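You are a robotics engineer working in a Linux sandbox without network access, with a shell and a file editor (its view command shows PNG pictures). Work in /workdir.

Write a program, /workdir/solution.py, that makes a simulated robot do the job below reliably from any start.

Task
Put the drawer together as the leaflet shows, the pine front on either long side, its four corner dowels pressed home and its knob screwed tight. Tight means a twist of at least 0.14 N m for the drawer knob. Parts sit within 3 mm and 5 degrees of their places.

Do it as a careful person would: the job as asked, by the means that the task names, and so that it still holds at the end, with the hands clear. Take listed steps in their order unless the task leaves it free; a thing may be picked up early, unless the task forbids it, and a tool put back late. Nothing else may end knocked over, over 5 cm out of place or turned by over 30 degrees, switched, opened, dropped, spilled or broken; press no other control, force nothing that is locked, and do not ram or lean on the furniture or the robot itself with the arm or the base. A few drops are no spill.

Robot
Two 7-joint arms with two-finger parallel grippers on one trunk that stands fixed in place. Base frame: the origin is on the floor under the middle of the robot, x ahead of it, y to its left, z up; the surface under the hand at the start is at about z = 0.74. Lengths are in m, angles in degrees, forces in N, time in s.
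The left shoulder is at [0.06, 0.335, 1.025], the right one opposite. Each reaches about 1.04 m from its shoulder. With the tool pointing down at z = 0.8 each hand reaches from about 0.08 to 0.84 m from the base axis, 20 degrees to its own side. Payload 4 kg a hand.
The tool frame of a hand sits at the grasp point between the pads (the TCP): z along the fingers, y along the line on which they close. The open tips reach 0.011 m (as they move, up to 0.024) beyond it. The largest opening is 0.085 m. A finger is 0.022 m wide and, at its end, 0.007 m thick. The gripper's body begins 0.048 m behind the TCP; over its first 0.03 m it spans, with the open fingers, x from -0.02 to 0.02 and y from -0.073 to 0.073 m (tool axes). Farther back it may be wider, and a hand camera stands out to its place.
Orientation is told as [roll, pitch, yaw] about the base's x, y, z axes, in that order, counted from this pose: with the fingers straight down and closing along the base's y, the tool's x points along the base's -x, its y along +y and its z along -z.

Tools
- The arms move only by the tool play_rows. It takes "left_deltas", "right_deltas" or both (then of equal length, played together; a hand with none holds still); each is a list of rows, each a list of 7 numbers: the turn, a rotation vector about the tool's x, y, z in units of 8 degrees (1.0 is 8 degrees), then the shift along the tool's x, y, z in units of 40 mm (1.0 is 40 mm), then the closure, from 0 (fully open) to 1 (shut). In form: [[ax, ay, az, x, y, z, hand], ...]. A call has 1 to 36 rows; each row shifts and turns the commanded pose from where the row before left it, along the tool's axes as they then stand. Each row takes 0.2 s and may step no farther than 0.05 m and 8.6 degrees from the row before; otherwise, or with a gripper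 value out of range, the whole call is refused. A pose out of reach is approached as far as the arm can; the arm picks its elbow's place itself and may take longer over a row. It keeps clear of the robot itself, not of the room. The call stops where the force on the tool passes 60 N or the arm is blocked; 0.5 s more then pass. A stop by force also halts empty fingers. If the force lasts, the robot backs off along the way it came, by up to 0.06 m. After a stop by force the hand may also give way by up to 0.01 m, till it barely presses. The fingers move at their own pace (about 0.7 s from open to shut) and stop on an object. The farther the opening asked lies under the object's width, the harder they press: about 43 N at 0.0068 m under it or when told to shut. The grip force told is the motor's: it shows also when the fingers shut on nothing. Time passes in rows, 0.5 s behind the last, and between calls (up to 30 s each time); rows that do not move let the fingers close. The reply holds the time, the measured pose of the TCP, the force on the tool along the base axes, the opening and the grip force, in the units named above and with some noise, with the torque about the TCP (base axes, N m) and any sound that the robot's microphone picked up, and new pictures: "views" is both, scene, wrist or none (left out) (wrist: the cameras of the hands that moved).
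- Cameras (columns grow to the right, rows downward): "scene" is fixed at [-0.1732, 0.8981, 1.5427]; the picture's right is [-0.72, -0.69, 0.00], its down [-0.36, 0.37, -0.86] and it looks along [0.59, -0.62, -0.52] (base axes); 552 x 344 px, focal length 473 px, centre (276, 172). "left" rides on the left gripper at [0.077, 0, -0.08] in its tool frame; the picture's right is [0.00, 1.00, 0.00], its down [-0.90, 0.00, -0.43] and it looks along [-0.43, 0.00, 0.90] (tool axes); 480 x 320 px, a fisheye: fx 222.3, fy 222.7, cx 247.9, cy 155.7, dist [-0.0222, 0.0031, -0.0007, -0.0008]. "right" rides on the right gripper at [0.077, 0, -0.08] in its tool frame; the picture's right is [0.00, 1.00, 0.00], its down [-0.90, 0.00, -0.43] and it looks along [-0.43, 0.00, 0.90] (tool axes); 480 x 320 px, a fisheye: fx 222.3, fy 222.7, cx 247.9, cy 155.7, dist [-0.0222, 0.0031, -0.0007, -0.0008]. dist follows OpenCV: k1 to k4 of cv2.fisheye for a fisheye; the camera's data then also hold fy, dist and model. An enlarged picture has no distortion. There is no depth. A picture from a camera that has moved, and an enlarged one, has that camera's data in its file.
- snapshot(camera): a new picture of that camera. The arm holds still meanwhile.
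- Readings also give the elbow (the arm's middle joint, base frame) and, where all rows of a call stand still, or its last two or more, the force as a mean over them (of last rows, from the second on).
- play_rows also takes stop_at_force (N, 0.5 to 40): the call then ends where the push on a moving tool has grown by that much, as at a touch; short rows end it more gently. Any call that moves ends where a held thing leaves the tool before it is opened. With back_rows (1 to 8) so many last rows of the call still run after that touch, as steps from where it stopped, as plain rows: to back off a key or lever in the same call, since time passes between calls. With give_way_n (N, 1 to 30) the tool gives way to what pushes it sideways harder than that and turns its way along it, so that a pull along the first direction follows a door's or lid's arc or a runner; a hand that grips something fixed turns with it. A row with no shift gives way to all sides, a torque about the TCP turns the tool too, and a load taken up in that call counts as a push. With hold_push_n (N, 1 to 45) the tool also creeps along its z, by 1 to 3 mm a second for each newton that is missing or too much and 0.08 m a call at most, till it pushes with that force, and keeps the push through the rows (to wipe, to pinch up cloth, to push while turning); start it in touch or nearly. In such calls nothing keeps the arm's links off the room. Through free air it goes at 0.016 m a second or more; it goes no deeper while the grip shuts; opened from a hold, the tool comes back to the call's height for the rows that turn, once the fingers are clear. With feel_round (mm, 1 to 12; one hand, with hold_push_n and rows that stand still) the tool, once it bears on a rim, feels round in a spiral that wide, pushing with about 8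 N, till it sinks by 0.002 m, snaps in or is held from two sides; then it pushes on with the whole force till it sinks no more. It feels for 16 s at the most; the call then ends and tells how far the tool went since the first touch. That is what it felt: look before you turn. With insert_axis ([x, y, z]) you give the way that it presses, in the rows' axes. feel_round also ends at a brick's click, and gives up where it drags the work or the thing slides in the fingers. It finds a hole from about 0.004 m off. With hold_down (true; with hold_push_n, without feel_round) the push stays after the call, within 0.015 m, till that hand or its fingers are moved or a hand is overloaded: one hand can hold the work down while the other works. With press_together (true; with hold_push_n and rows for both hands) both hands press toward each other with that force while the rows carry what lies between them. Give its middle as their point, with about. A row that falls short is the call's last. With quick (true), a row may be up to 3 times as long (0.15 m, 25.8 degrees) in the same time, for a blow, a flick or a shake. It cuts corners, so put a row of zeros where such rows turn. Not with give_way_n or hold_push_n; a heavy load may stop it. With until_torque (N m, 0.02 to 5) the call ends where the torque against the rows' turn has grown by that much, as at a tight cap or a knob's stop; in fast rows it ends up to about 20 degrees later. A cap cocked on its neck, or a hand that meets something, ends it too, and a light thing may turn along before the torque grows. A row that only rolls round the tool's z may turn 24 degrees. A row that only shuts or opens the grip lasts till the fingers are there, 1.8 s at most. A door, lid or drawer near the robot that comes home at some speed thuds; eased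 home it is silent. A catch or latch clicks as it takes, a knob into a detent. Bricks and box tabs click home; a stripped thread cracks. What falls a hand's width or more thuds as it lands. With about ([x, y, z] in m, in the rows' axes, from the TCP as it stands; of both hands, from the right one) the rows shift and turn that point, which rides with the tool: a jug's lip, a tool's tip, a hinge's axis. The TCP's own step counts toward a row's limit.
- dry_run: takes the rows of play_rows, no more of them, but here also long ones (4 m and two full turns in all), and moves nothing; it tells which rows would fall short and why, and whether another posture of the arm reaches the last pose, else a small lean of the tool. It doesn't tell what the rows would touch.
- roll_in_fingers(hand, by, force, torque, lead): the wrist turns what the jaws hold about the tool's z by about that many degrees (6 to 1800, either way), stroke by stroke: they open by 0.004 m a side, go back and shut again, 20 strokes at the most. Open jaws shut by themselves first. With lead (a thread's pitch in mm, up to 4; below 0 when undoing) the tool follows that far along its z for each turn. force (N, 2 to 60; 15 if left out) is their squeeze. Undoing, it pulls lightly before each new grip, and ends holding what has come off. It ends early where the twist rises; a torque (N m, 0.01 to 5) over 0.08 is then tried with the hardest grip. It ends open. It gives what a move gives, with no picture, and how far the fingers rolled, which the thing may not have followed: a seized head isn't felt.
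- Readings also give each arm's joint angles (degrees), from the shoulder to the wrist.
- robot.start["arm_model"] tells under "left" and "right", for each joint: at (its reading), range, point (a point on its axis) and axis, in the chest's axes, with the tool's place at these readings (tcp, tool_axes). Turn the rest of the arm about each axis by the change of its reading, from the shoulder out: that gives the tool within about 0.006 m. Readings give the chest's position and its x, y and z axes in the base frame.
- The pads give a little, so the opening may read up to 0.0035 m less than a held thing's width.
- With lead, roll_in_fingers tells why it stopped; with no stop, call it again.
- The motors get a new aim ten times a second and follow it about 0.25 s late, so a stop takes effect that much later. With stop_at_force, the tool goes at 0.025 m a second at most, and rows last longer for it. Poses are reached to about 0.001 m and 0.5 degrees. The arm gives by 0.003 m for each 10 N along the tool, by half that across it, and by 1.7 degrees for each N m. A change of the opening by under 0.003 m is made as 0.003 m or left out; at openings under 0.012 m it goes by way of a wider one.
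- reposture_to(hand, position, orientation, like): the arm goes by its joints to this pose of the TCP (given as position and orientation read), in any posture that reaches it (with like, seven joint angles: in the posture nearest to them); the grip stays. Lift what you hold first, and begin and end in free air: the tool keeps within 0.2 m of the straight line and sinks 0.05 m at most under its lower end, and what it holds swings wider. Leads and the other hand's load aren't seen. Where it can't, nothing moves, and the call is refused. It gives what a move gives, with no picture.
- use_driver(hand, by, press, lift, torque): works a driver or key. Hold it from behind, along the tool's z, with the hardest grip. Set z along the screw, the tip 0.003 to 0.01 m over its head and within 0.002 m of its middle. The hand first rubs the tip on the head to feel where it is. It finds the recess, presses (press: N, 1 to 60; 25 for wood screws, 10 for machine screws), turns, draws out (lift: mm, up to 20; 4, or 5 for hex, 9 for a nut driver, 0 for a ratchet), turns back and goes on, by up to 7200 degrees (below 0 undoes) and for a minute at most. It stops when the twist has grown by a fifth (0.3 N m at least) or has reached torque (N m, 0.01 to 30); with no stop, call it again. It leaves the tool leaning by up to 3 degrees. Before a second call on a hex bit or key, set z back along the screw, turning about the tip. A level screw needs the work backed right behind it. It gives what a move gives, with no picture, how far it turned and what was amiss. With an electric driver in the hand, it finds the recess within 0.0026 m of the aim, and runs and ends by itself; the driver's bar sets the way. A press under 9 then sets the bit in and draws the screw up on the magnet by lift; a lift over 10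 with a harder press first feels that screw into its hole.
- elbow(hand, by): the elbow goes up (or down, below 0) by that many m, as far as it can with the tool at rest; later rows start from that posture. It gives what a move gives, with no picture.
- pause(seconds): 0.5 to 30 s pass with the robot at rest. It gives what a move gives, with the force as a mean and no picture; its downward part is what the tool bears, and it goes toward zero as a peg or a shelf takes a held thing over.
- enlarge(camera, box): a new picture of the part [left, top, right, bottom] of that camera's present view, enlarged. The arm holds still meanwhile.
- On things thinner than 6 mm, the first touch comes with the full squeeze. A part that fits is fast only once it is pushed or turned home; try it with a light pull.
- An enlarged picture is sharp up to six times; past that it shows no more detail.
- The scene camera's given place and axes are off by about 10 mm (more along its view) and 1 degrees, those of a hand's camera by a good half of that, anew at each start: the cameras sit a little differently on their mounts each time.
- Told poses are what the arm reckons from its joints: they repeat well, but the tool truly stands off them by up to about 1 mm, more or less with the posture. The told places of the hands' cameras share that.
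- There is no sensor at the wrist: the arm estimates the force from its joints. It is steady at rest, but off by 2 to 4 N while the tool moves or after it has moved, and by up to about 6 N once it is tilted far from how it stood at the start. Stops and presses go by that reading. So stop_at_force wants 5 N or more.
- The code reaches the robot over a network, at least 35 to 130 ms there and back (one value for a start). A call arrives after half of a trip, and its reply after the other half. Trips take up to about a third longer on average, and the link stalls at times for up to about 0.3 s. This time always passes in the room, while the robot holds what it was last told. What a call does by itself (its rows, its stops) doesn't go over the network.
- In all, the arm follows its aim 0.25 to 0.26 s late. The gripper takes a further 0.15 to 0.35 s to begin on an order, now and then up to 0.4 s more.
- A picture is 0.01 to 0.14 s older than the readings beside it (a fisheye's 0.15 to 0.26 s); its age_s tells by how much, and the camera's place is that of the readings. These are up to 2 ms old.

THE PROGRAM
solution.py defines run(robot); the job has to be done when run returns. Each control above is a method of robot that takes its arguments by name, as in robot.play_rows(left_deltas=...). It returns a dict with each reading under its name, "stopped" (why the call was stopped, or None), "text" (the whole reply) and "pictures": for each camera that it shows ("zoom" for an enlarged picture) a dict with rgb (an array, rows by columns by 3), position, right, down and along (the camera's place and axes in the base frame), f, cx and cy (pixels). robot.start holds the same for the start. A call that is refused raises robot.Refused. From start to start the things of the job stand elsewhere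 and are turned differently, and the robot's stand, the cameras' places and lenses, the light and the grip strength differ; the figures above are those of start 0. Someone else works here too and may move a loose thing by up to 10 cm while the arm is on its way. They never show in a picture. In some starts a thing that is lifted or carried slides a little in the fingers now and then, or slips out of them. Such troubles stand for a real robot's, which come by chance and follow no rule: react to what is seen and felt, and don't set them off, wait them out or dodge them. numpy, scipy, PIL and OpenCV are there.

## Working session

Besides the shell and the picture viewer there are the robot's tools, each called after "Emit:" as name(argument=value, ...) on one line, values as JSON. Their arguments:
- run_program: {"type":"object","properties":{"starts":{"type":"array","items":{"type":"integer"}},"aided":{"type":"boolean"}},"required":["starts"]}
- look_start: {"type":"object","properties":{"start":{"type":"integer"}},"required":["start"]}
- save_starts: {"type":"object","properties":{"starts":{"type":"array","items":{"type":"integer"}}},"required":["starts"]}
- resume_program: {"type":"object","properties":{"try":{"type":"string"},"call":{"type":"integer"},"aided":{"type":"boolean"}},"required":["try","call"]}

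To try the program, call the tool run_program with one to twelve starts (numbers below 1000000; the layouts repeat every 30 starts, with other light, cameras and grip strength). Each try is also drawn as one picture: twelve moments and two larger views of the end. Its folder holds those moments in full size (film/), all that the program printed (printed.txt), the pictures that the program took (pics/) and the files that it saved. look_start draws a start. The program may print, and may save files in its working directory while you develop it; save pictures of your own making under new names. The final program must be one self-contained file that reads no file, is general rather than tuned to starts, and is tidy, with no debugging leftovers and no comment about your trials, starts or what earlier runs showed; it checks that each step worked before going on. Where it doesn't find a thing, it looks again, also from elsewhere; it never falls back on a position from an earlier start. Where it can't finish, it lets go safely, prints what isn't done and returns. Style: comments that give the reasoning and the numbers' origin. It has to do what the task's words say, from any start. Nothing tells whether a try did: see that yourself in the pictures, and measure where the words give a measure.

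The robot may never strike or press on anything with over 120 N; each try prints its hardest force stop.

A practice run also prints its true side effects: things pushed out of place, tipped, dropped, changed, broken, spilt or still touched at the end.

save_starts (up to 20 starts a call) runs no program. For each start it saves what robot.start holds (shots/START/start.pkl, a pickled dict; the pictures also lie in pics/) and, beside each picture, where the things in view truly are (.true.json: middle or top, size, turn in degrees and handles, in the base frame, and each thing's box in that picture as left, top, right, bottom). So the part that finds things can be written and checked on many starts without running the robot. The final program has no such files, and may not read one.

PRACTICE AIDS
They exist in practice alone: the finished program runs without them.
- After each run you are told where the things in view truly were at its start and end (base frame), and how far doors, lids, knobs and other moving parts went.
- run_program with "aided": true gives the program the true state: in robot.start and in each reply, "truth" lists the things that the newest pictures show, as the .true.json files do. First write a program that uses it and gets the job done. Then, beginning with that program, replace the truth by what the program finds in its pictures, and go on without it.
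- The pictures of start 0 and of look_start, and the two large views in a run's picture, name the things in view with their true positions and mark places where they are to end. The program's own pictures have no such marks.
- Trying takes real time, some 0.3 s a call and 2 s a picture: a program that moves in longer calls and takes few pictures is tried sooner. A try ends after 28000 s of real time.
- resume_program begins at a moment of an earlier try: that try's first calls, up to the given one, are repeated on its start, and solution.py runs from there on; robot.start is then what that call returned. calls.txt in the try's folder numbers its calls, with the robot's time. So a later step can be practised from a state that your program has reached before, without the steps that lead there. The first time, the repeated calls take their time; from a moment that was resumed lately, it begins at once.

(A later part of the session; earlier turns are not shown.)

```bash
cd /workdir && ls . src dev runs && cat src/a_geom.py src/b_hand.py
```

```text
.:
dev
pics
runs
shots
solution.py
src
start0
summ.py
summ2.py

dev:
base.py
base2.py
cal1.pkl
dbg.py
e1.py
e2.py
e3.py
e4.py
mont.py
t1.py
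t2.py
t3.py
t4.py
t5.py
t6.py
vis0.py

runs:
002_start1
004_start1
005_start1
006_start1
007_start1
008_start1
009_start1
010_start1
011_start1
012_start1
013_start1
014_start1
015_start1
016_start1
017_start1
018_start1
019_start1
020_start1
021_start1
022_start1
023_start1
024_start0
024_start2
024_start3
024_start4
024_start5
024_start6
024_start7
024_start8

src:
a_geom.py
b_hand.py
import itertools

import cv2
import numpy as np
from numpy.linalg import inv, norm
from scipy.ndimage import gaussian_filter1d
from scipy.spatial.transform import Rotation

MM = 0.001


# ---------------------------------------------------------------- poses (4 x 4 matrices, metres)

def shift(x=0.0, y=0.0, z=0.0):
    pose = np.eye(4)
    pose[:3, 3] = x, y, z
    return pose


def spin(vector):
    """The turn by a rotation vector in degrees."""
    pose = np.eye(4)
    pose[:3, :3] = Rotation.from_rotvec(np.radians(vector)).as_matrix()
    return pose


def turn(axis, degrees):
    return spin(np.eye(3)["xyz".index(axis)] * degrees)


def spin_of(pose):
    return np.degrees(Rotation.from_matrix(pose[:3, :3]).as_rotvec())


def up(height):
    return shift(z=height)


def carry(pose, points):
    return np.asarray(points, float) @ pose[:3, :3].T + pose[:3, 3]


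def about(point, pose):
    """The motion `pose`, done about `point` instead of the origin."""
    return shift(*point) @ pose @ shift(*-np.asarray(point))


def swing(a, b):
    """Rotation vector (degrees) of the shortest turn from direction a to direction b."""
    axis = np.cross(a, b)
    return axis / (norm(axis) + 1e-12) * np.degrees(np.arctan2(norm(axis), np.dot(a, b)))


def heading(vector):
    return np.degrees(np.arctan2(vector[1], vector[0]))


def wrap(degrees, period=360):
    return (degrees + period / 2) % period - period / 2


def aiming(point, bearing, tilt=0.0):
    """Tool at `point`, fingers down, its camera toward `bearing`; `tilt` raises the camera."""
    return shift(*point) @ turn("z", bearing) @ turn("x", 180) @ turn("y", tilt)


# ---------------------------------------------------------------- the arms

OPENING = 0.085     # largest opening of the jaws
WRIST = 0.31        # from the TCP back to the wrist's middle (arm model)


class Hand:
    """One arm. `aim` mirrors the pose that the robot was last told, since rows are relative."""

    def __init__(self, robot, readings, name):
        self.robot, self.readings, self.name = robot, readings, name
        self.side = 1 if name == "left" else -1
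        self.shoulder = np.array([0.06, 0.335 * self.side, 1.025])
        self.aim = self.pose
        self.closure = 0.0
        self.heard = ""

    def call(self, control, **arguments):
        reply = getattr(self.robot, control)(**arguments)
        self.readings.update(reply)
        self.heard += " ".join(line for line in reply["text"].splitlines() if "heard" in line)
        return reply

    @property
    def pose(self):
        angles = Rotation.from_euler("xyz", self.readings[self.name + "_orientation"], degrees=True)
        return shift(*self.readings[self.name + "_position"]) @ spin(np.degrees(angles.as_rotvec())) @ turn("y", 180)

    @property
    def width(self):
        return self.readings[self.name + "_width"]

    @property
    def force(self):
        return np.array(self.readings[self.name + "_wrist_force"])

    @property
    def moment(self):
        return np.array(self.readings[self.name + "_moment"])

    def miss(self, goal):
        """How far the tool stands from `goal`: shift (m) and turn (degrees), base axes."""
        pose = self.pose
        return pose[:3, 3] - goal[:3, 3], spin_of(pose @ inv(goal))

    def rows(self, goals, step, degrees):
        """Rows through `goals`, and the aim after each. The robot rounds a row to 0.1 mm, so
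        the same is done here and the remainder goes into the next row."""
        rows, aims = [], [self.aim]
        for start, goal in zip([self.aim, *goals], goals):
            way, twist = goal[:3, 3] - start[:3, 3], spin_of(inv(start) @ goal)
            count = int(max(1, np.ceil(max(norm(way) / step, norm(twist) / degrees) - 0.02)))
            for part in np.arange(1, count + 1) / count:
                delta = inv(aims[-1]) @ shift(*way * part) @ start @ spin(twist * part)
                move, rotate = np.round(delta[:3, 3], 4), np.round(spin_of(delta), 2)
                rows.append([*map(float, rotate / 8), *map(float, move / 0.04), self.closure])
                aims.append(aims[-1] @ shift(*move) @ spin(rotate))
        return rows, aims

    def go(self, *goals, step=0.04, degrees=8, rest=0, width=None, **options):
        """Moves through `goals`, then stands for `rest` rows. Returns why it was stopped, or None."""
        if width is not None:
            self.closure = float(np.clip(1 - width / OPENING, 0, 1))
        rows, aims = self.rows([*goals, *[goals[-1]] * rest], step, degrees)
        for first in range(0, len(rows), 36):
            stopped = self.call("play_rows", **{self.name + "_deltas": rows[first:first + 36]}, **options)["stopped"]
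            if stopped:
                self.aim = self.pose
                return stopped
        self.aim = aims[-1]
        return None

    def jaws(self, width):
        return self.go(self.aim, width=width)

    def settle(self, goal, within=0.4 * MM, tries=3):
        """Goes to `goal` in free air and works off what joint friction leaves (up to 1 mm)."""
        stopped = self.go(goal, rest=2)
        for _ in range(tries):
            off, twisted = self.miss(goal)
            if stopped or (abs(off).max() < within and abs(twisted).max() < 0.25):
                break
            self.aim = self.aim @ inv(goal) @ self.pose
            stopped = self.go(goal, rest=2)
        return stopped

    def withdraw(self, height):
        """Goes straight up out of a contact, and takes the aim from where the tool then rests."""
        stopped = self.go(up(height) @ self.aim, step=0.02, rest=2)
        self.aim = self.pose
        return stopped

    def split(self, pose):
        """A pose as (place, lean from straight down, bearing of the camera). The last joint is at
        its middle when the camera faces away from the shoulder, so the bearing is unwrapped there."""
        lean = swing([0, 0, -1], pose[:3, 2])
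        neutral = heading(pose[:3, 3] - self.shoulder)
        bearing = neutral + wrap(heading((spin(-lean) @ pose)[:3, 0]) - neutral)
        return np.r_[pose[:3, 3], lean, bearing]

    def route(self, start, goal):
        """Poses from `start` to `goal` that turn the wrist the way round that its last joint allows."""
        a, b = self.split(start), self.split(goal)
        count = int(np.ceil(max(norm(b[:3] - a[:3]) / 0.04, (norm(b[3:6] - a[3:6]) + abs(b[6] - a[6])) / 8, 1)))
        steps = [a + (b - a) * part for part in np.arange(1, count + 1) / count]
        return [shift(*s[:3]) @ spin(s[3:6]) @ aiming([0, 0, 0], s[6]) for s in steps]

    def travel(self, goal, height=0.0, **options):
        """Rises to `height`, crosses over and comes down on `goal`."""
        start, end = (up(max(0.0, height - pose[2, 3])) @ pose for pose in (self.aim, goal))
        return self.go(start, *self.route(start, end), goal, **options)
```

```bash
cd /workdir && cat dev/dbg.py dev/vis0.py dev/t2.py dev/e4.py dev/e3.py
```

```text
import pickle
np.set_printoptions(precision=2,suppress=True,linewidth=220)
def project(pic, P):
    P = np.atleast_2d(np.asarray(P, float)) - pic['position']
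    x, y, z = P @ pic['right'], P @ pic['down'], P @ pic['along']
    r = np.hypot(x, y) + 1e-12; th = np.arctan2(r, z); k = pic['dist']
    d = th * (1 + k[0] * th**2 + k[1] * th**4 + k[2] * th**6 + k[3] * th**8)
    return np.c_[pic['cx'] + pic['f'] * d * x / r, pic['cy'] + pic['fy'] * d * y / r]
def pic(A,name,box=None):
    rep=A.call('enlarge',camera=A.name,box=box) if box else A.call('snapshot',camera=A.name)
    p=rep['pictures']['zoom' if box else A.name]; p['rd']={k:v for k,v in A.readings.items() if k!='pictures'}; p['cam']=A.name; p['box']=box
    if name: pickle.dump(p,open(name+'.pkl','wb')); cv2.imwrite(name+'.png',p['rgb'][:,:,::-1])
    return p
def look(A,tag,P,half=40):
    u,v=project(pic(A,None),P)[0]; u=np.clip(u,half,480-half); v=np.clip(v,half,320-half)
    return pic(A,tag,[int(u-half),int(v-half),int(u+half),int(v+half)])
def truth(A,names,cam=None):
    rep=A.call('snapshot',camera=cam or A.name)
    return [(t['name'][-7:],t['centre'],t['yaw'],t['tilt']) for t in rep.get('truth',[]) if any(n in t['name'] for n in names)]
def log(A,tag):
    print(tag,'t',A.readings['clock'],'p',A.pose[:3,3]*1e3,'F',A.force,'M',A.moment,'w',round(A.width*1e3,1),'gf',A.readings[A.name+'_grasp_force'],A.heard); A.heard=''
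exec(open('/workdir/dev/base.py').read())
np.set_printoptions(precision=4,suppress=True,linewidth=200)
def T(p=(0,0,0),R=None):
    M=np.eye(4); M[:3,3]=p
    if R is not None: M[:3,:3]=R
    return M
def twist(v): return T(v[:3],Rot.from_rotvec(v[3:6]).as_matrix())
def ap(M,P): return np.asarray(P,float)@M[:3,:3].T+M[:3,3]
inv=np.linalg.inv
class V:
    def __init__(s,f):
        s.pic=p=pickle.load(open(f,'rb')); s.name=f
        U,_,W=np.linalg.svd(np.c_[p['right'],p['down'],p['along']]); s.cam=T(p['position'],U@W)
        s.img=p['rgb'].astype(np.float32); s.hand=p['cam']
        s.tool=T(p['rd'][s.hand+'_position'],ori(*p['rd'][s.hand+'_orientation']))
    def px(s,P):
        p=s.pic; x,y,z=P[...,0],P[...,1],P[...,2]
        if p.get('model')=='fisheye':
            r=np.hypot(x,y)+1e-12; th=np.arctan2(r,z); k=p['dist']
            d=th*(1+k[0]*th**2+k[1]*th**4+k[2]*th**6+k[3]*th**8)
            return np.stack([p['cx']+p['f']*d*x/r,p['cy']+p['fy']*d*y/r],-1)
        return np.stack([p['cx']+p['f']*x/z,p['cy']+p['f']*y/z],-1)
    def rect(s,cam,o,ex,ey,w,h,res):
        j,i=np.meshgrid(np.arange(int(w/res))+.5,np.arange(int(h/res))+.5)
        P=np.array(o)+j[...,None]*res*np.array(ex)+i[...,None]*res*np.array(ey)
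        u=s.px(ap(inv(cam),P)).astype(np.float32)-0.5
        return cv2.remap(s.pic['rgb'],u[...,0],u[...,1],cv2.INTER_CUBIC)
def pieces(segs,L=0.008):
    out=[]
    for a,b in segs:
        a=np.array(a,float);b=np.array(b,float);n=max(1,int(round(np.linalg.norm(b-a)/L)))
        for i in range(n): out.append([a+(b-a)*(i+.1)/n,a+(b-a)*(i+.9)/n])
    return np.array(out)
def measure(v,U,W):
    m=U.mean(1); t=U[:,1]-U[:,0]; n=np.c_[-t[:,1],t[:,0]]/np.linalg.norm(t,axis=1)[:,None]
    o=np.arange(-W-2,W+2.01,0.5); s=np.linspace(-.5,.5,9)
    G=(m[:,None,None]+s[None,:,None,None]*t[:,None,None]+o[None,None,:,None]*n[:,None,None]-0.5).astype(np.float32)
    S=cv2.remap(v.img,G[...,0].reshape(len(m),-1),G[...,1].reshape(len(m),-1),cv2.INTER_LINEAR).reshape(len(m),9,-1,3).mean(1)
    from scipy.ndimage import gaussian_filter1d as gf
    g=np.linalg.norm(gf(S,1.5,axis=1,order=1,mode='nearest'),axis=2)
    k=np.clip(g.argmax(1),1,len(o)-2); i=np.arange(len(m))
    d=o[k]+0.25*(g[i,k-1]-g[i,k+1])/(g[i,k-1]-2*g[i,k]+g[i,k+1]-1e-9)
    H,Wd=v.img.shape[:2]
    ok=(m>3).all(1)&(m[:,0]<Wd-3)&(m[:,1]<H-3)&(abs(d)<W)&(g[i,k]>1.5)
    return m,n,d,ok
def fit(views,camP,x,sig,Ws=(25,12,6,3,2,2)):
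    x=np.array(x,float); x0=x.copy()
    for W in Ws:
        ms=[measure(v,v.px(camP(x,i)),W) for i,v in enumerate(views)]
        def res(x): return np.concatenate([(((v.px(camP(x,i)).mean(1)-m)*n).sum(1)-d)[ok] for (i,v),(m,n,d,ok) in zip(enumerate(views),ms)])
        for it in range(5):
            r=res(x); J=np.stack([(res(x+1e-6*e)-r)/1e-6 for e in np.eye(len(x))],1)
            w=1/(1+(r/(W/5))**2)/0.5**2
            A=J.T@(J*w[:,None])+np.diag(1/np.array(sig)**2)
            x=x-np.linalg.solve(A,J.T@(w*r)+(x-x0)/np.array(sig)**2)
    return x,res(x),np.sqrt(np.diag(inv(A)))
exec(open('/workdir/dev/vis0.py').read())
c=np.array([[-.07,-.115,0],[.07,-.115,0],[.07,.115,0],[-.07,.115,0]])
P=pieces([(c[i],c[(i+1)%4]) for i in range(4)])
cal={}
for h,fs in (('right',[f'runs/006_start1/r{i}_0.pkl' for i in range(5)]),('left',[f'runs/007_start1/l{i}_0.pkl' for i in (2,3,4,5)]+['runs/006_start1/l0_0.pkl','runs/006_start1/l1_0.pkl'])):
    vs=[V(f) for f in fs]
    def camP(x,i): return ap(inv(vs[i].cam@twist(x[:6]))@T([.615,.06,.764])@twist(x[6:12]),P*[1+x[12],1+x[13],1])
    x,r,sd=fit(vs,camP,np.zeros(14),[.005]*3+[.01]*3+[.005]*3+[.003]*3+[.003,.003])
    print(h,x[:3]*1e3,np.degrees(x[3:6]),'\n',x[6:9]*1e3,np.degrees(x[9:12]),x[12:],'rms',np.median(abs(r)),len(r),'\n sd',sd*1e3)
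    cal[h]=x[:6]
    for i,v in enumerate(vs):
        def cp(y,_): return ap(inv(v.cam@twist(x[:6]))@T([.615,.06,.764])@twist(y),P)
        y,r,sd=fit([v],cp,x[6:12],[.005]*3+[.0001]*2+[.003],(3,2,2))
        print('   ',y[:3]*1e3,np.degrees(y[3:]),np.median(abs(r)),'tcp-cam',((v.cam@inv(T([.077,0,-.0795],Rot.from_euler('zyx',[90,-25.5,0],degrees=True).as_matrix())))[:3,3]-v.tool[:3,3])*1e3)
pickle.dump(cal,open('dev/cal1.pkl','wb'))
def run(robot):
    last=dict(robot.start); L=Hand(robot,last,'left'); R=Hand(robot,last,'right')
    things={}
    def see(A,cam=None):
        rep=A.call('snapshot',camera=cam or A.name); return rep.get('truth',[])
    def park(A): A.travel(aiming([.36,.42*A.side,1.0],0),width=.085)
    tr=list(robot.start['truth']); 
    park(L); park(R)
    L.travel(aiming([.55,.2,1.05],0,10)); tr+=see(L); park(L)
    R.travel(aiming([.55,-.2,1.05],0,10)); tr+=see(R); park(R)
    P={}
    for t in tr: P[(t['name'],tuple(t['centre']))]=t
    P=list(P.values()); B=[t for t in P if 'board' in t['name']][0]['centre']
    if not any('dowel' in t['name'] for t in P): P+=[dict(name='walnut dowel',centre=[B[0]+a,B[1]+b,.7805],yaw=0,tilt=0,size=[.006,.006,.043]) for a in (.045,.095) for b in (.174,.212)]
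    def near(ts,name,c):
        ts=[t for t in ts if t['name']==name]
        return min(ts,key=lambda t:norm(np.array(t['centre'])-c)) if ts else None
    cur=None; n=0
    for key in ('side','back','front','dowel','long','short','trough','knob'):
      for t in [t for t in P if key in t['name']]:
        n+=1; c=np.array(t['centre']); A=L if c[1]>B[1] else R
        if cur is not None and cur is not A: park(cur)
        cur=A
        def grip(t):
            c=np.array(t['centre']); b=t['yaw']+(90 if key in('side','short') else 0)
            if key in('knob','dowel'): b=0
            b=wrap(b-heading(c-A.shoulder),180)+heading(c-A.shoulder)
            d={'side':.024,'back':.024,'front':.003,'dowel':.03,'long':.022,'short':.012,'trough':.023,'knob':.013}[key]
            return aiming(c+[0,0,d],b,0 if key=='front' else 25)@shift(-.06 if key=='front' else 0)
        w={'front':.066,'trough':.055,'knob':.04,'side':.028,'back':.028}.get(key,.022)
        G=grip(t); A.travel(up(.06)@G,.92,width=w)
        for k in range(2):
            u=near(see(A),t['name'],c)
            if u is None: print(n,key,'not seen')
            elif norm(np.array(u['centre'])-c)>.003:
                print(n,key,'MOVED',k,A.readings['clock'],t['centre'],t['yaw'],'->',u['centre'],u['yaw'],u['tilt']); pic(A,f'mv{n}'); t=u; c=np.array(t['centre']); G=grip(t); A.travel(up(.06)@G,.88)
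            else: break
        s=A.go(G,step=.01,stop_at_force=12)
        if s: print(n,key,'down stop',A.miss(G)[0]*1e3)
        A.jaws(0); t0=A.readings['clock']; w0=A.width; H=inv(A.pose)@shift(*c)
        if w0<.002: print(n,key,'MISSED',near(see(A),t['name'],c)); pic(A,f'ms{n}'); A.jaws(w); A.withdraw(.1); continue
        D=up(.07)@G; D[:2,3]=B[0]-.07,B[1]; bad=False
        for j,goal in enumerate((up(.10)@G,D,D,up(.10)@G,up(.05)@G)):
            s=A.go(goal,rest=15 if j==2 else 0,step=.02)
            if s or j in(1,4):
                e=(A.pose@H)[:3,3]; u=near(see(A),t['name'],e)
                off=None if u is None else (inv(A.pose)[:3,:3]@(np.array(u['centre'])-e))*1e3
                if s or (off is not None and abs(off).max()>1.5) or (u and abs(u['tilt']-t['tilt'])>1):
                    print(n,key,'SLIP leg',j,'dt',round(A.readings['clock']-t0,1),'tcp',A.pose[:3,3],'off',off,u and (u['centre'],u['yaw'],u['tilt']),'w',A.width,s,A.heard); A.heard=''; pic(A,f'sl{n}_{j}')
                    if off is not None: H=inv(A.pose)@shift(*u['centre'])
                if s: bad=True; break
        if not bad:
            G2=shift(*c-carry(G@H,[0,0,0]))@G
            A.settle(up(.025)@G2); s=A.go(G2,step=.004,stop_at_force=8)
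        A.jaws(w); A.withdraw(.08)
    print('done',n)
def run(robot):
    last=dict(robot.start); L=Hand(robot,last,'left'); L.closure=1.0
    G0=L.pose; K=carry(G0,[0,0,.015]); print(K*1e3)
    def at(th,dx=0): return shift(dx)@about(K,turn('x',th))@G0
    def arc(a,b,dx0=0,dx1=0,st=5): 
        n=int(np.ceil(abs(b-a)/st)); return [at(a+(b-a)*i/n,dx0+(dx1-dx0)*i/n) for i in range(1,n+1)]
    def show(tag):
        k=carry(L.pose,[0,0,.015]); th=spin_of(L.pose@inv(G0))
        print(tag,L.readings['clock'],'k',(k-K)*1e3,'th',th,'F',L.force,'M',L.moment,'w',L.width,L.readings['left_grasp_force'],L.heard); L.heard=''
    L.go(*arc(0,-35,0,.001),rest=2); show('back')
    dx=.002
    for i in range(60):
        L.go(*arc(-35,35,dx,dx+.0001),rest=2); show(f'turn{i}'); dx+=.00014*(i<30)
        if i==0: dx-=.001
        L.jaws(.034)
        L.go(*arc(35,-35,dx,dx,8),rest=1)
        if i%4==0 or i>28: print('      ',truth(L,['knob','front']))
        if i%8==0: look(L,f'k{i}',K+[.012,0,0],40)
        L.jaws(0.0235 if i<44 else 0.022 if i<52 else 0)
```

```bash
cd /workdir && ls shots/0 shots/0/pics && cat dev/mont.py summ.py && ls runs/024_start4 runs/024_start6 runs/009_start1 runs/010_start1 | head -150
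```

```text
shots/0:
pics
start.pkl

shots/0/pics:
000_left.json
000_left.png
000_left.true.json
000_right.json
000_right.png
000_right.true.json
000_scene.json
000_scene.png
000_scene.true.json
import cv2,sys,numpy as np
# usage: mont.py out cols scale files...
out,cols,sc=sys.argv[1],int(sys.argv[2]),float(sys.argv[3]); fs=sys.argv[4:]
ims=[]
for f in fs:
    rot=f.startswith('R:'); f=f[2:] if rot else f
    im=cv2.imread(f)
    if rot: im=im[::-1,::-1].copy()
    im=cv2.resize(im,None,fx=sc,fy=sc,interpolation=cv2.INTER_CUBIC if sc>1 else cv2.INTER_AREA)
    cv2.putText(im,f.split('/')[-1][:-4],(3,12),0,0.45,(0,255,0),1); ims.append(im)
H=max(i.shape[0] for i in ims);W=max(i.shape[1] for i in ims)
ims=[cv2.copyMakeBorder(i,0,H-i.shape[0],0,W-i.shape[1],0) for i in ims]
while len(ims)%cols: ims.append(np.zeros_like(ims[0]))
cv2.imwrite(out,np.vstack([np.hstack(ims[i:i+cols]) for i in range(0,len(ims),cols)]))
import json,pickle,sys
import numpy as np
for s in map(int,sys.argv[1:]):
    seen={}
    for c in ['scene','right','left']:
        for t in json.load(open(f'shots/{s}/pics/000_{c}.true.json'))['things']:
            seen[(t['name'],tuple(t['centre']))]=t
    st=pickle.load(open(f'shots/{s}/start.pkl','rb'))
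    print('==',s,st['left_position'],st['right_position'],st['pictures']['scene']['position'],st['chest position'])
    for k in sorted(seen):
        t=seen[k]; print('  ',{a:b for a,b in t.items() if a not in('box',)}.values())
runs/009_start1:
back_d.pkl
back_d.png
back_g.pkl
back_g.png
back_h.pkl
back_h.png
back_hz.pkl
back_hz.png
calls.txt
film
film.png
pics
printed.txt
side0_d.pkl
side0_d.png
side0_g.pkl
side0_g.png
side0_h.pkl
side0_h.png
side0_hz.pkl
side0_hz.png
side1_d.pkl
side1_d.png
side1_g.pkl
side1_g.png
side1_h.pkl
side1_h.png
side1_hz.pkl
side1_hz.png
solution.py

runs/010_start1:
back_d.pkl
back_d.png
back_g.pkl
back_g.png
back_h.pkl
back_h.png
back_hz.pkl
back_hz.png
calls.txt
film
film.png
frontA_g.pkl
frontA_g.png
front_d.pkl
front_d.png
front_h.pkl
front_h.png
front_hz.pkl
front_hz.png
ho_L.pkl
ho_L.png
ho_L2.pkl
ho_L2.png
ho_R.pkl
ho_R.png
ho_R2.pkl
ho_R2.png
ho_s.png
ho_s2.png
pics
printed.txt
side0_d.pkl
side0_d.png
side0_g.pkl
side0_g.png
side0_h.pkl
side0_h.png
side0_hz.pkl
side0_hz.png
side1_d.pkl
side1_d.png
side1_g.pkl
side1_g.png
side1_h.pkl
side1_h.png
side1_hz.pkl
side1_hz.png
solution.py

runs/024_start4:
calls.txt
film
film.png
mv11.pkl
mv11.png
mv12.pkl
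mv12.png
mv13.pkl
mv13.png
mv9.pkl
mv9.png
pics
printed.txt
sl10_1.pkl
sl10_1.png
sl14_1.pkl
sl14_1.png
sl15_1.pkl
sl15_1.png
sl3_4.pkl
sl3_4.png
sl4_1.pkl
sl4_1.png
sl4_4.pkl
sl4_4.png
sl5_1.pkl
sl5_1.png
sl6_1.pkl
sl6_1.png
sl7_1.pkl
sl7_1.png
sl8_4.pkl
sl8_4.png
solution.py

runs/024_start6:
calls.txt
film
film.png
ms15.pkl
ms15.png
mv10.pkl
mv10.png
mv11.pkl
mv11.png
mv12.pkl
mv12.png
mv13.pkl
mv13.png
mv14.pkl
mv14.png
mv15.pkl
mv15.png
mv16.pkl
mv16.png
mv5.pkl
mv5.png
mv6.pkl
mv6.png
mv7.pkl
mv7.png
mv8.pkl
mv8.png
mv9.pkl
mv9.png
pics
printed.txt
```

View /workdir/start0/pics/000_scene.png

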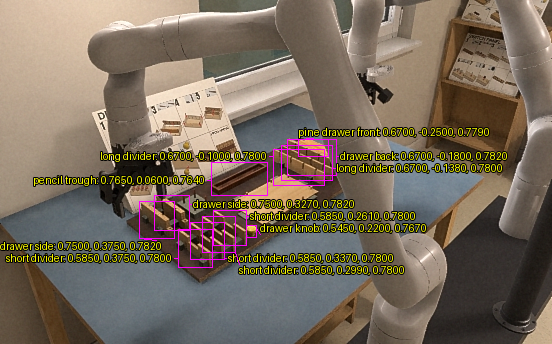

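```bash
cd /workdir && python3 dev/mont.py pics/m1.png 4 0.8 $(for s in 0 2 3 5 6 13 15 16 17 21 25 27; do echo shots/$s/pics/000_right.png; done) && ls runs/006_start1 runs/007_start1 runs/011_start1 runs/017_start1 | tr '\n' ' '
```

```text
runs/006_start1: calls.txt film film.png l0.pkl l0.png l0_0.pkl l0_0.png l1.pkl l1.png l1_0.pkl l1_0.png l2.pkl l2.png l2_0.pkl l2_0.png l3.pkl l3.png l3_0.pkl l3_0.png ls0.pkl ls0.png ls0_0.pkl ls0_0.png ls0_1.pkl ls0_1.png ls1.pkl ls1.png ls1_0.pkl ls1_0.png ls1_1.pkl ls1_1.png ls2.pkl ls2.png ls2_0.pkl ls2_0.png ls2_1.pkl ls2_1.png ls3.pkl ls3.png ls3_0.pkl ls3_0.png ls3_1.pkl ls3_1.png ls4.pkl ls4.png ls4_0.pkl ls4_0.png ls4_1.pkl ls4_1.png ls5.pkl ls5.png ls5_0.pkl ls5_0.png ls6.pkl ls6.png ls6_0.pkl ls6_0.png lt.pkl lt.png lt_0.pkl lt_0.png pics printed.txt r0.pkl r0.png r0_0.pkl r0_0.png r1.pkl r1.png r1_0.pkl r1_0.png r2.pkl r2.png r2_0.pkl r2_0.png r3.pkl r3.png r3_0.pkl r3_0.png r4.pkl r4.png r4_0.pkl r4_0.png rb0.pkl rb0.png rb0_0.pkl rb0_0.png rb1.pkl rb1.png rb1_0.pkl rb1_0.png rb2.pkl rb2.png rb2_0.pkl rb2_0.png rb3.pkl rb3.png rb3_0.pkl rb3_0.png solution.py  runs/007_start1: calls.txt film film.png l2.pkl l2.png l2_0.pkl l2_0.png l3.pkl l3.png l3_0.pkl l3_0.png l4.pkl l4.png l4_0.pkl l4_0.png l5.pkl l5.png l5_0.pkl l5_0.png ls0.pkl ls0.png ls0_0.pkl ls0_0.png ls0_1.pkl ls0_1.png ls1.pkl ls1.png ls1_0.pkl ls1_0.png ls1_1.pkl ls1_1.png ls2.pkl ls2.png ls2_0.pkl ls2_0.png ls2_1.pkl ls2_1.png ls3.pkl ls3.png ls3_0.pkl ls3_0.png ls3_1.pkl ls3_1.png ls7.pkl ls7.png ls7_0.pkl ls7_0.png ls8.pkl ls8.png ls8_0.pkl ls8_0.png lt.pkl lt.png lt_0.pkl lt_0.png pics printed.txt solution.py  runs/011_start1: calls.txt dow0_d.pkl dow0_d.png dow0_e.pkl dow0_e.png dow0_g.pkl dow0_g.png dow0_hz.pkl dow0_hz.png dow1_d.pkl dow1_d.png dow1_e.pkl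 dow1_e.png dow1_g.pkl dow1_g.png dow1_hz.pkl dow1_hz.png dow2_d.pkl dow2_d.png dow2_e.pkl dow2_e.png dow2_g.pkl dow2_g.png dow2_hz.pkl dow2_hz.png dow3_d.pkl dow3_d.png dow3_e.pkl dow3_e.png dow3_g.pkl dow3_g.png dow3_hz.pkl dow3_hz.png film film.png pics printed.txt solution.py  runs/017_start1: calls.txt film film.png long0_d.pkl long0_d.png long0_g.pkl long0_g.png long0_h.pkl long0_h.png long1_d.pkl long1_d.png long1_g.pkl long1_g.png long1_h.pkl long1_h.png pics printed.txt short0_d.pkl short0_d.png short0_g.pkl short0_g.png short0_h.pkl short0_h.png short1_d.pkl short1_d.png short1_g.pkl short1_g.png short1_h.pkl short1_h.png short2_d.pkl short2_d.png short2_g.pkl short2_g.png short2_h.pkl short2_h.png short3_d.pkl short3_d.png short3_g.pkl short3_g.png short3_h.pkl short3_h.png solution.py 
```

View /workdir/pics/m1.png

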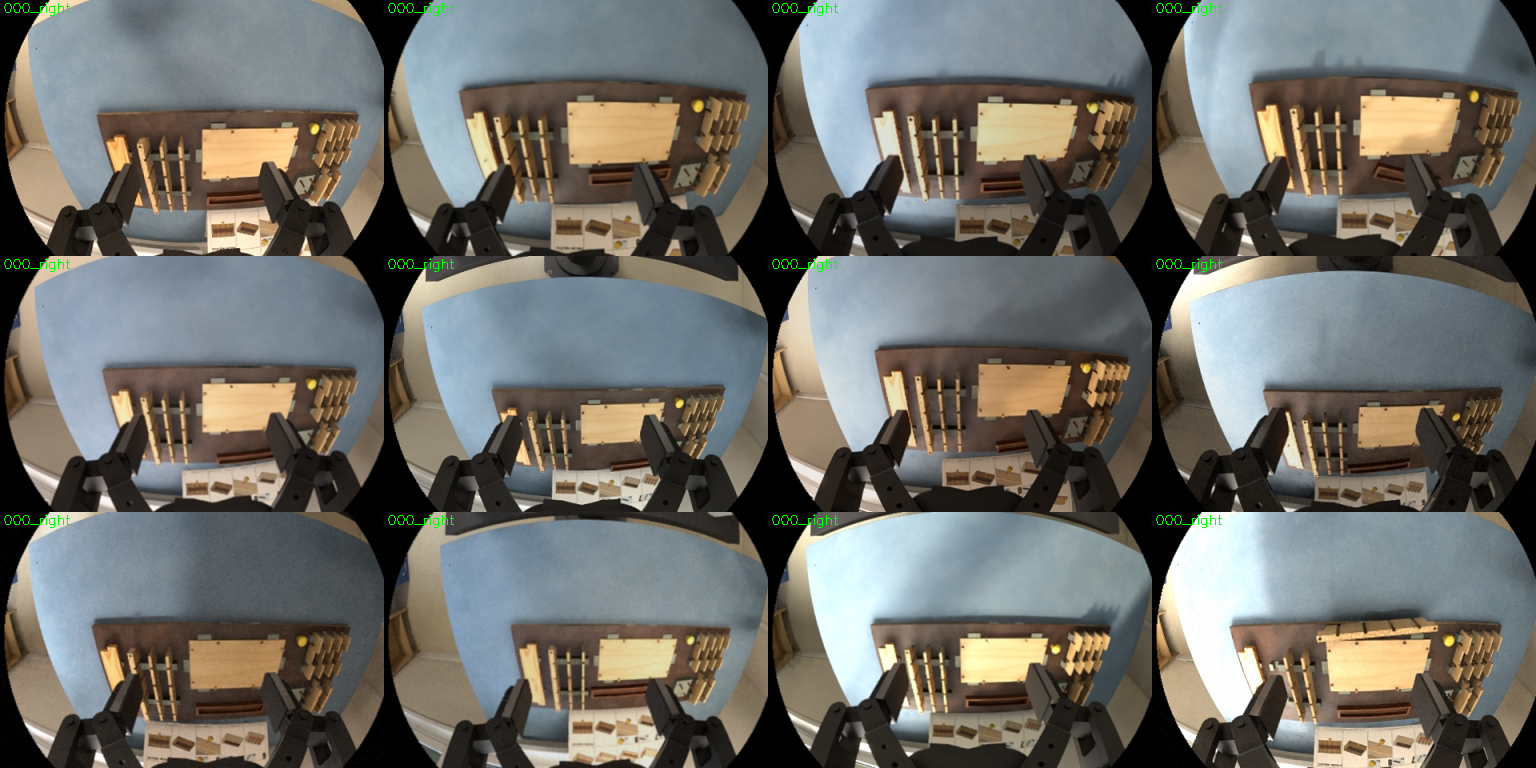

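```bash
cd /workdir && python3 dev/mont.py pics/m1.png 4 0.8 runs/010_start1/{side0_g,side0_h,side0_hz,side0_d,back_g,back_h,back_hz,back_d,front_h,front_hz,front_d,ho_L}.png
```

```text
(no output)
```

View /workdir/pics/m1.png

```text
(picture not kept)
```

```bash
cd /workdir && python3 dev/mont.py pics/m2.png 4 0.8 runs/006_start1/{rb0_0,rb1_0,rb2_0,rb3_0}.png runs/007_start1/{ls0_0,ls0_1,ls1_0,ls1_1,ls2_0,ls3_0,ls7_0,lt_0}.png
```

```text
(no output)
```

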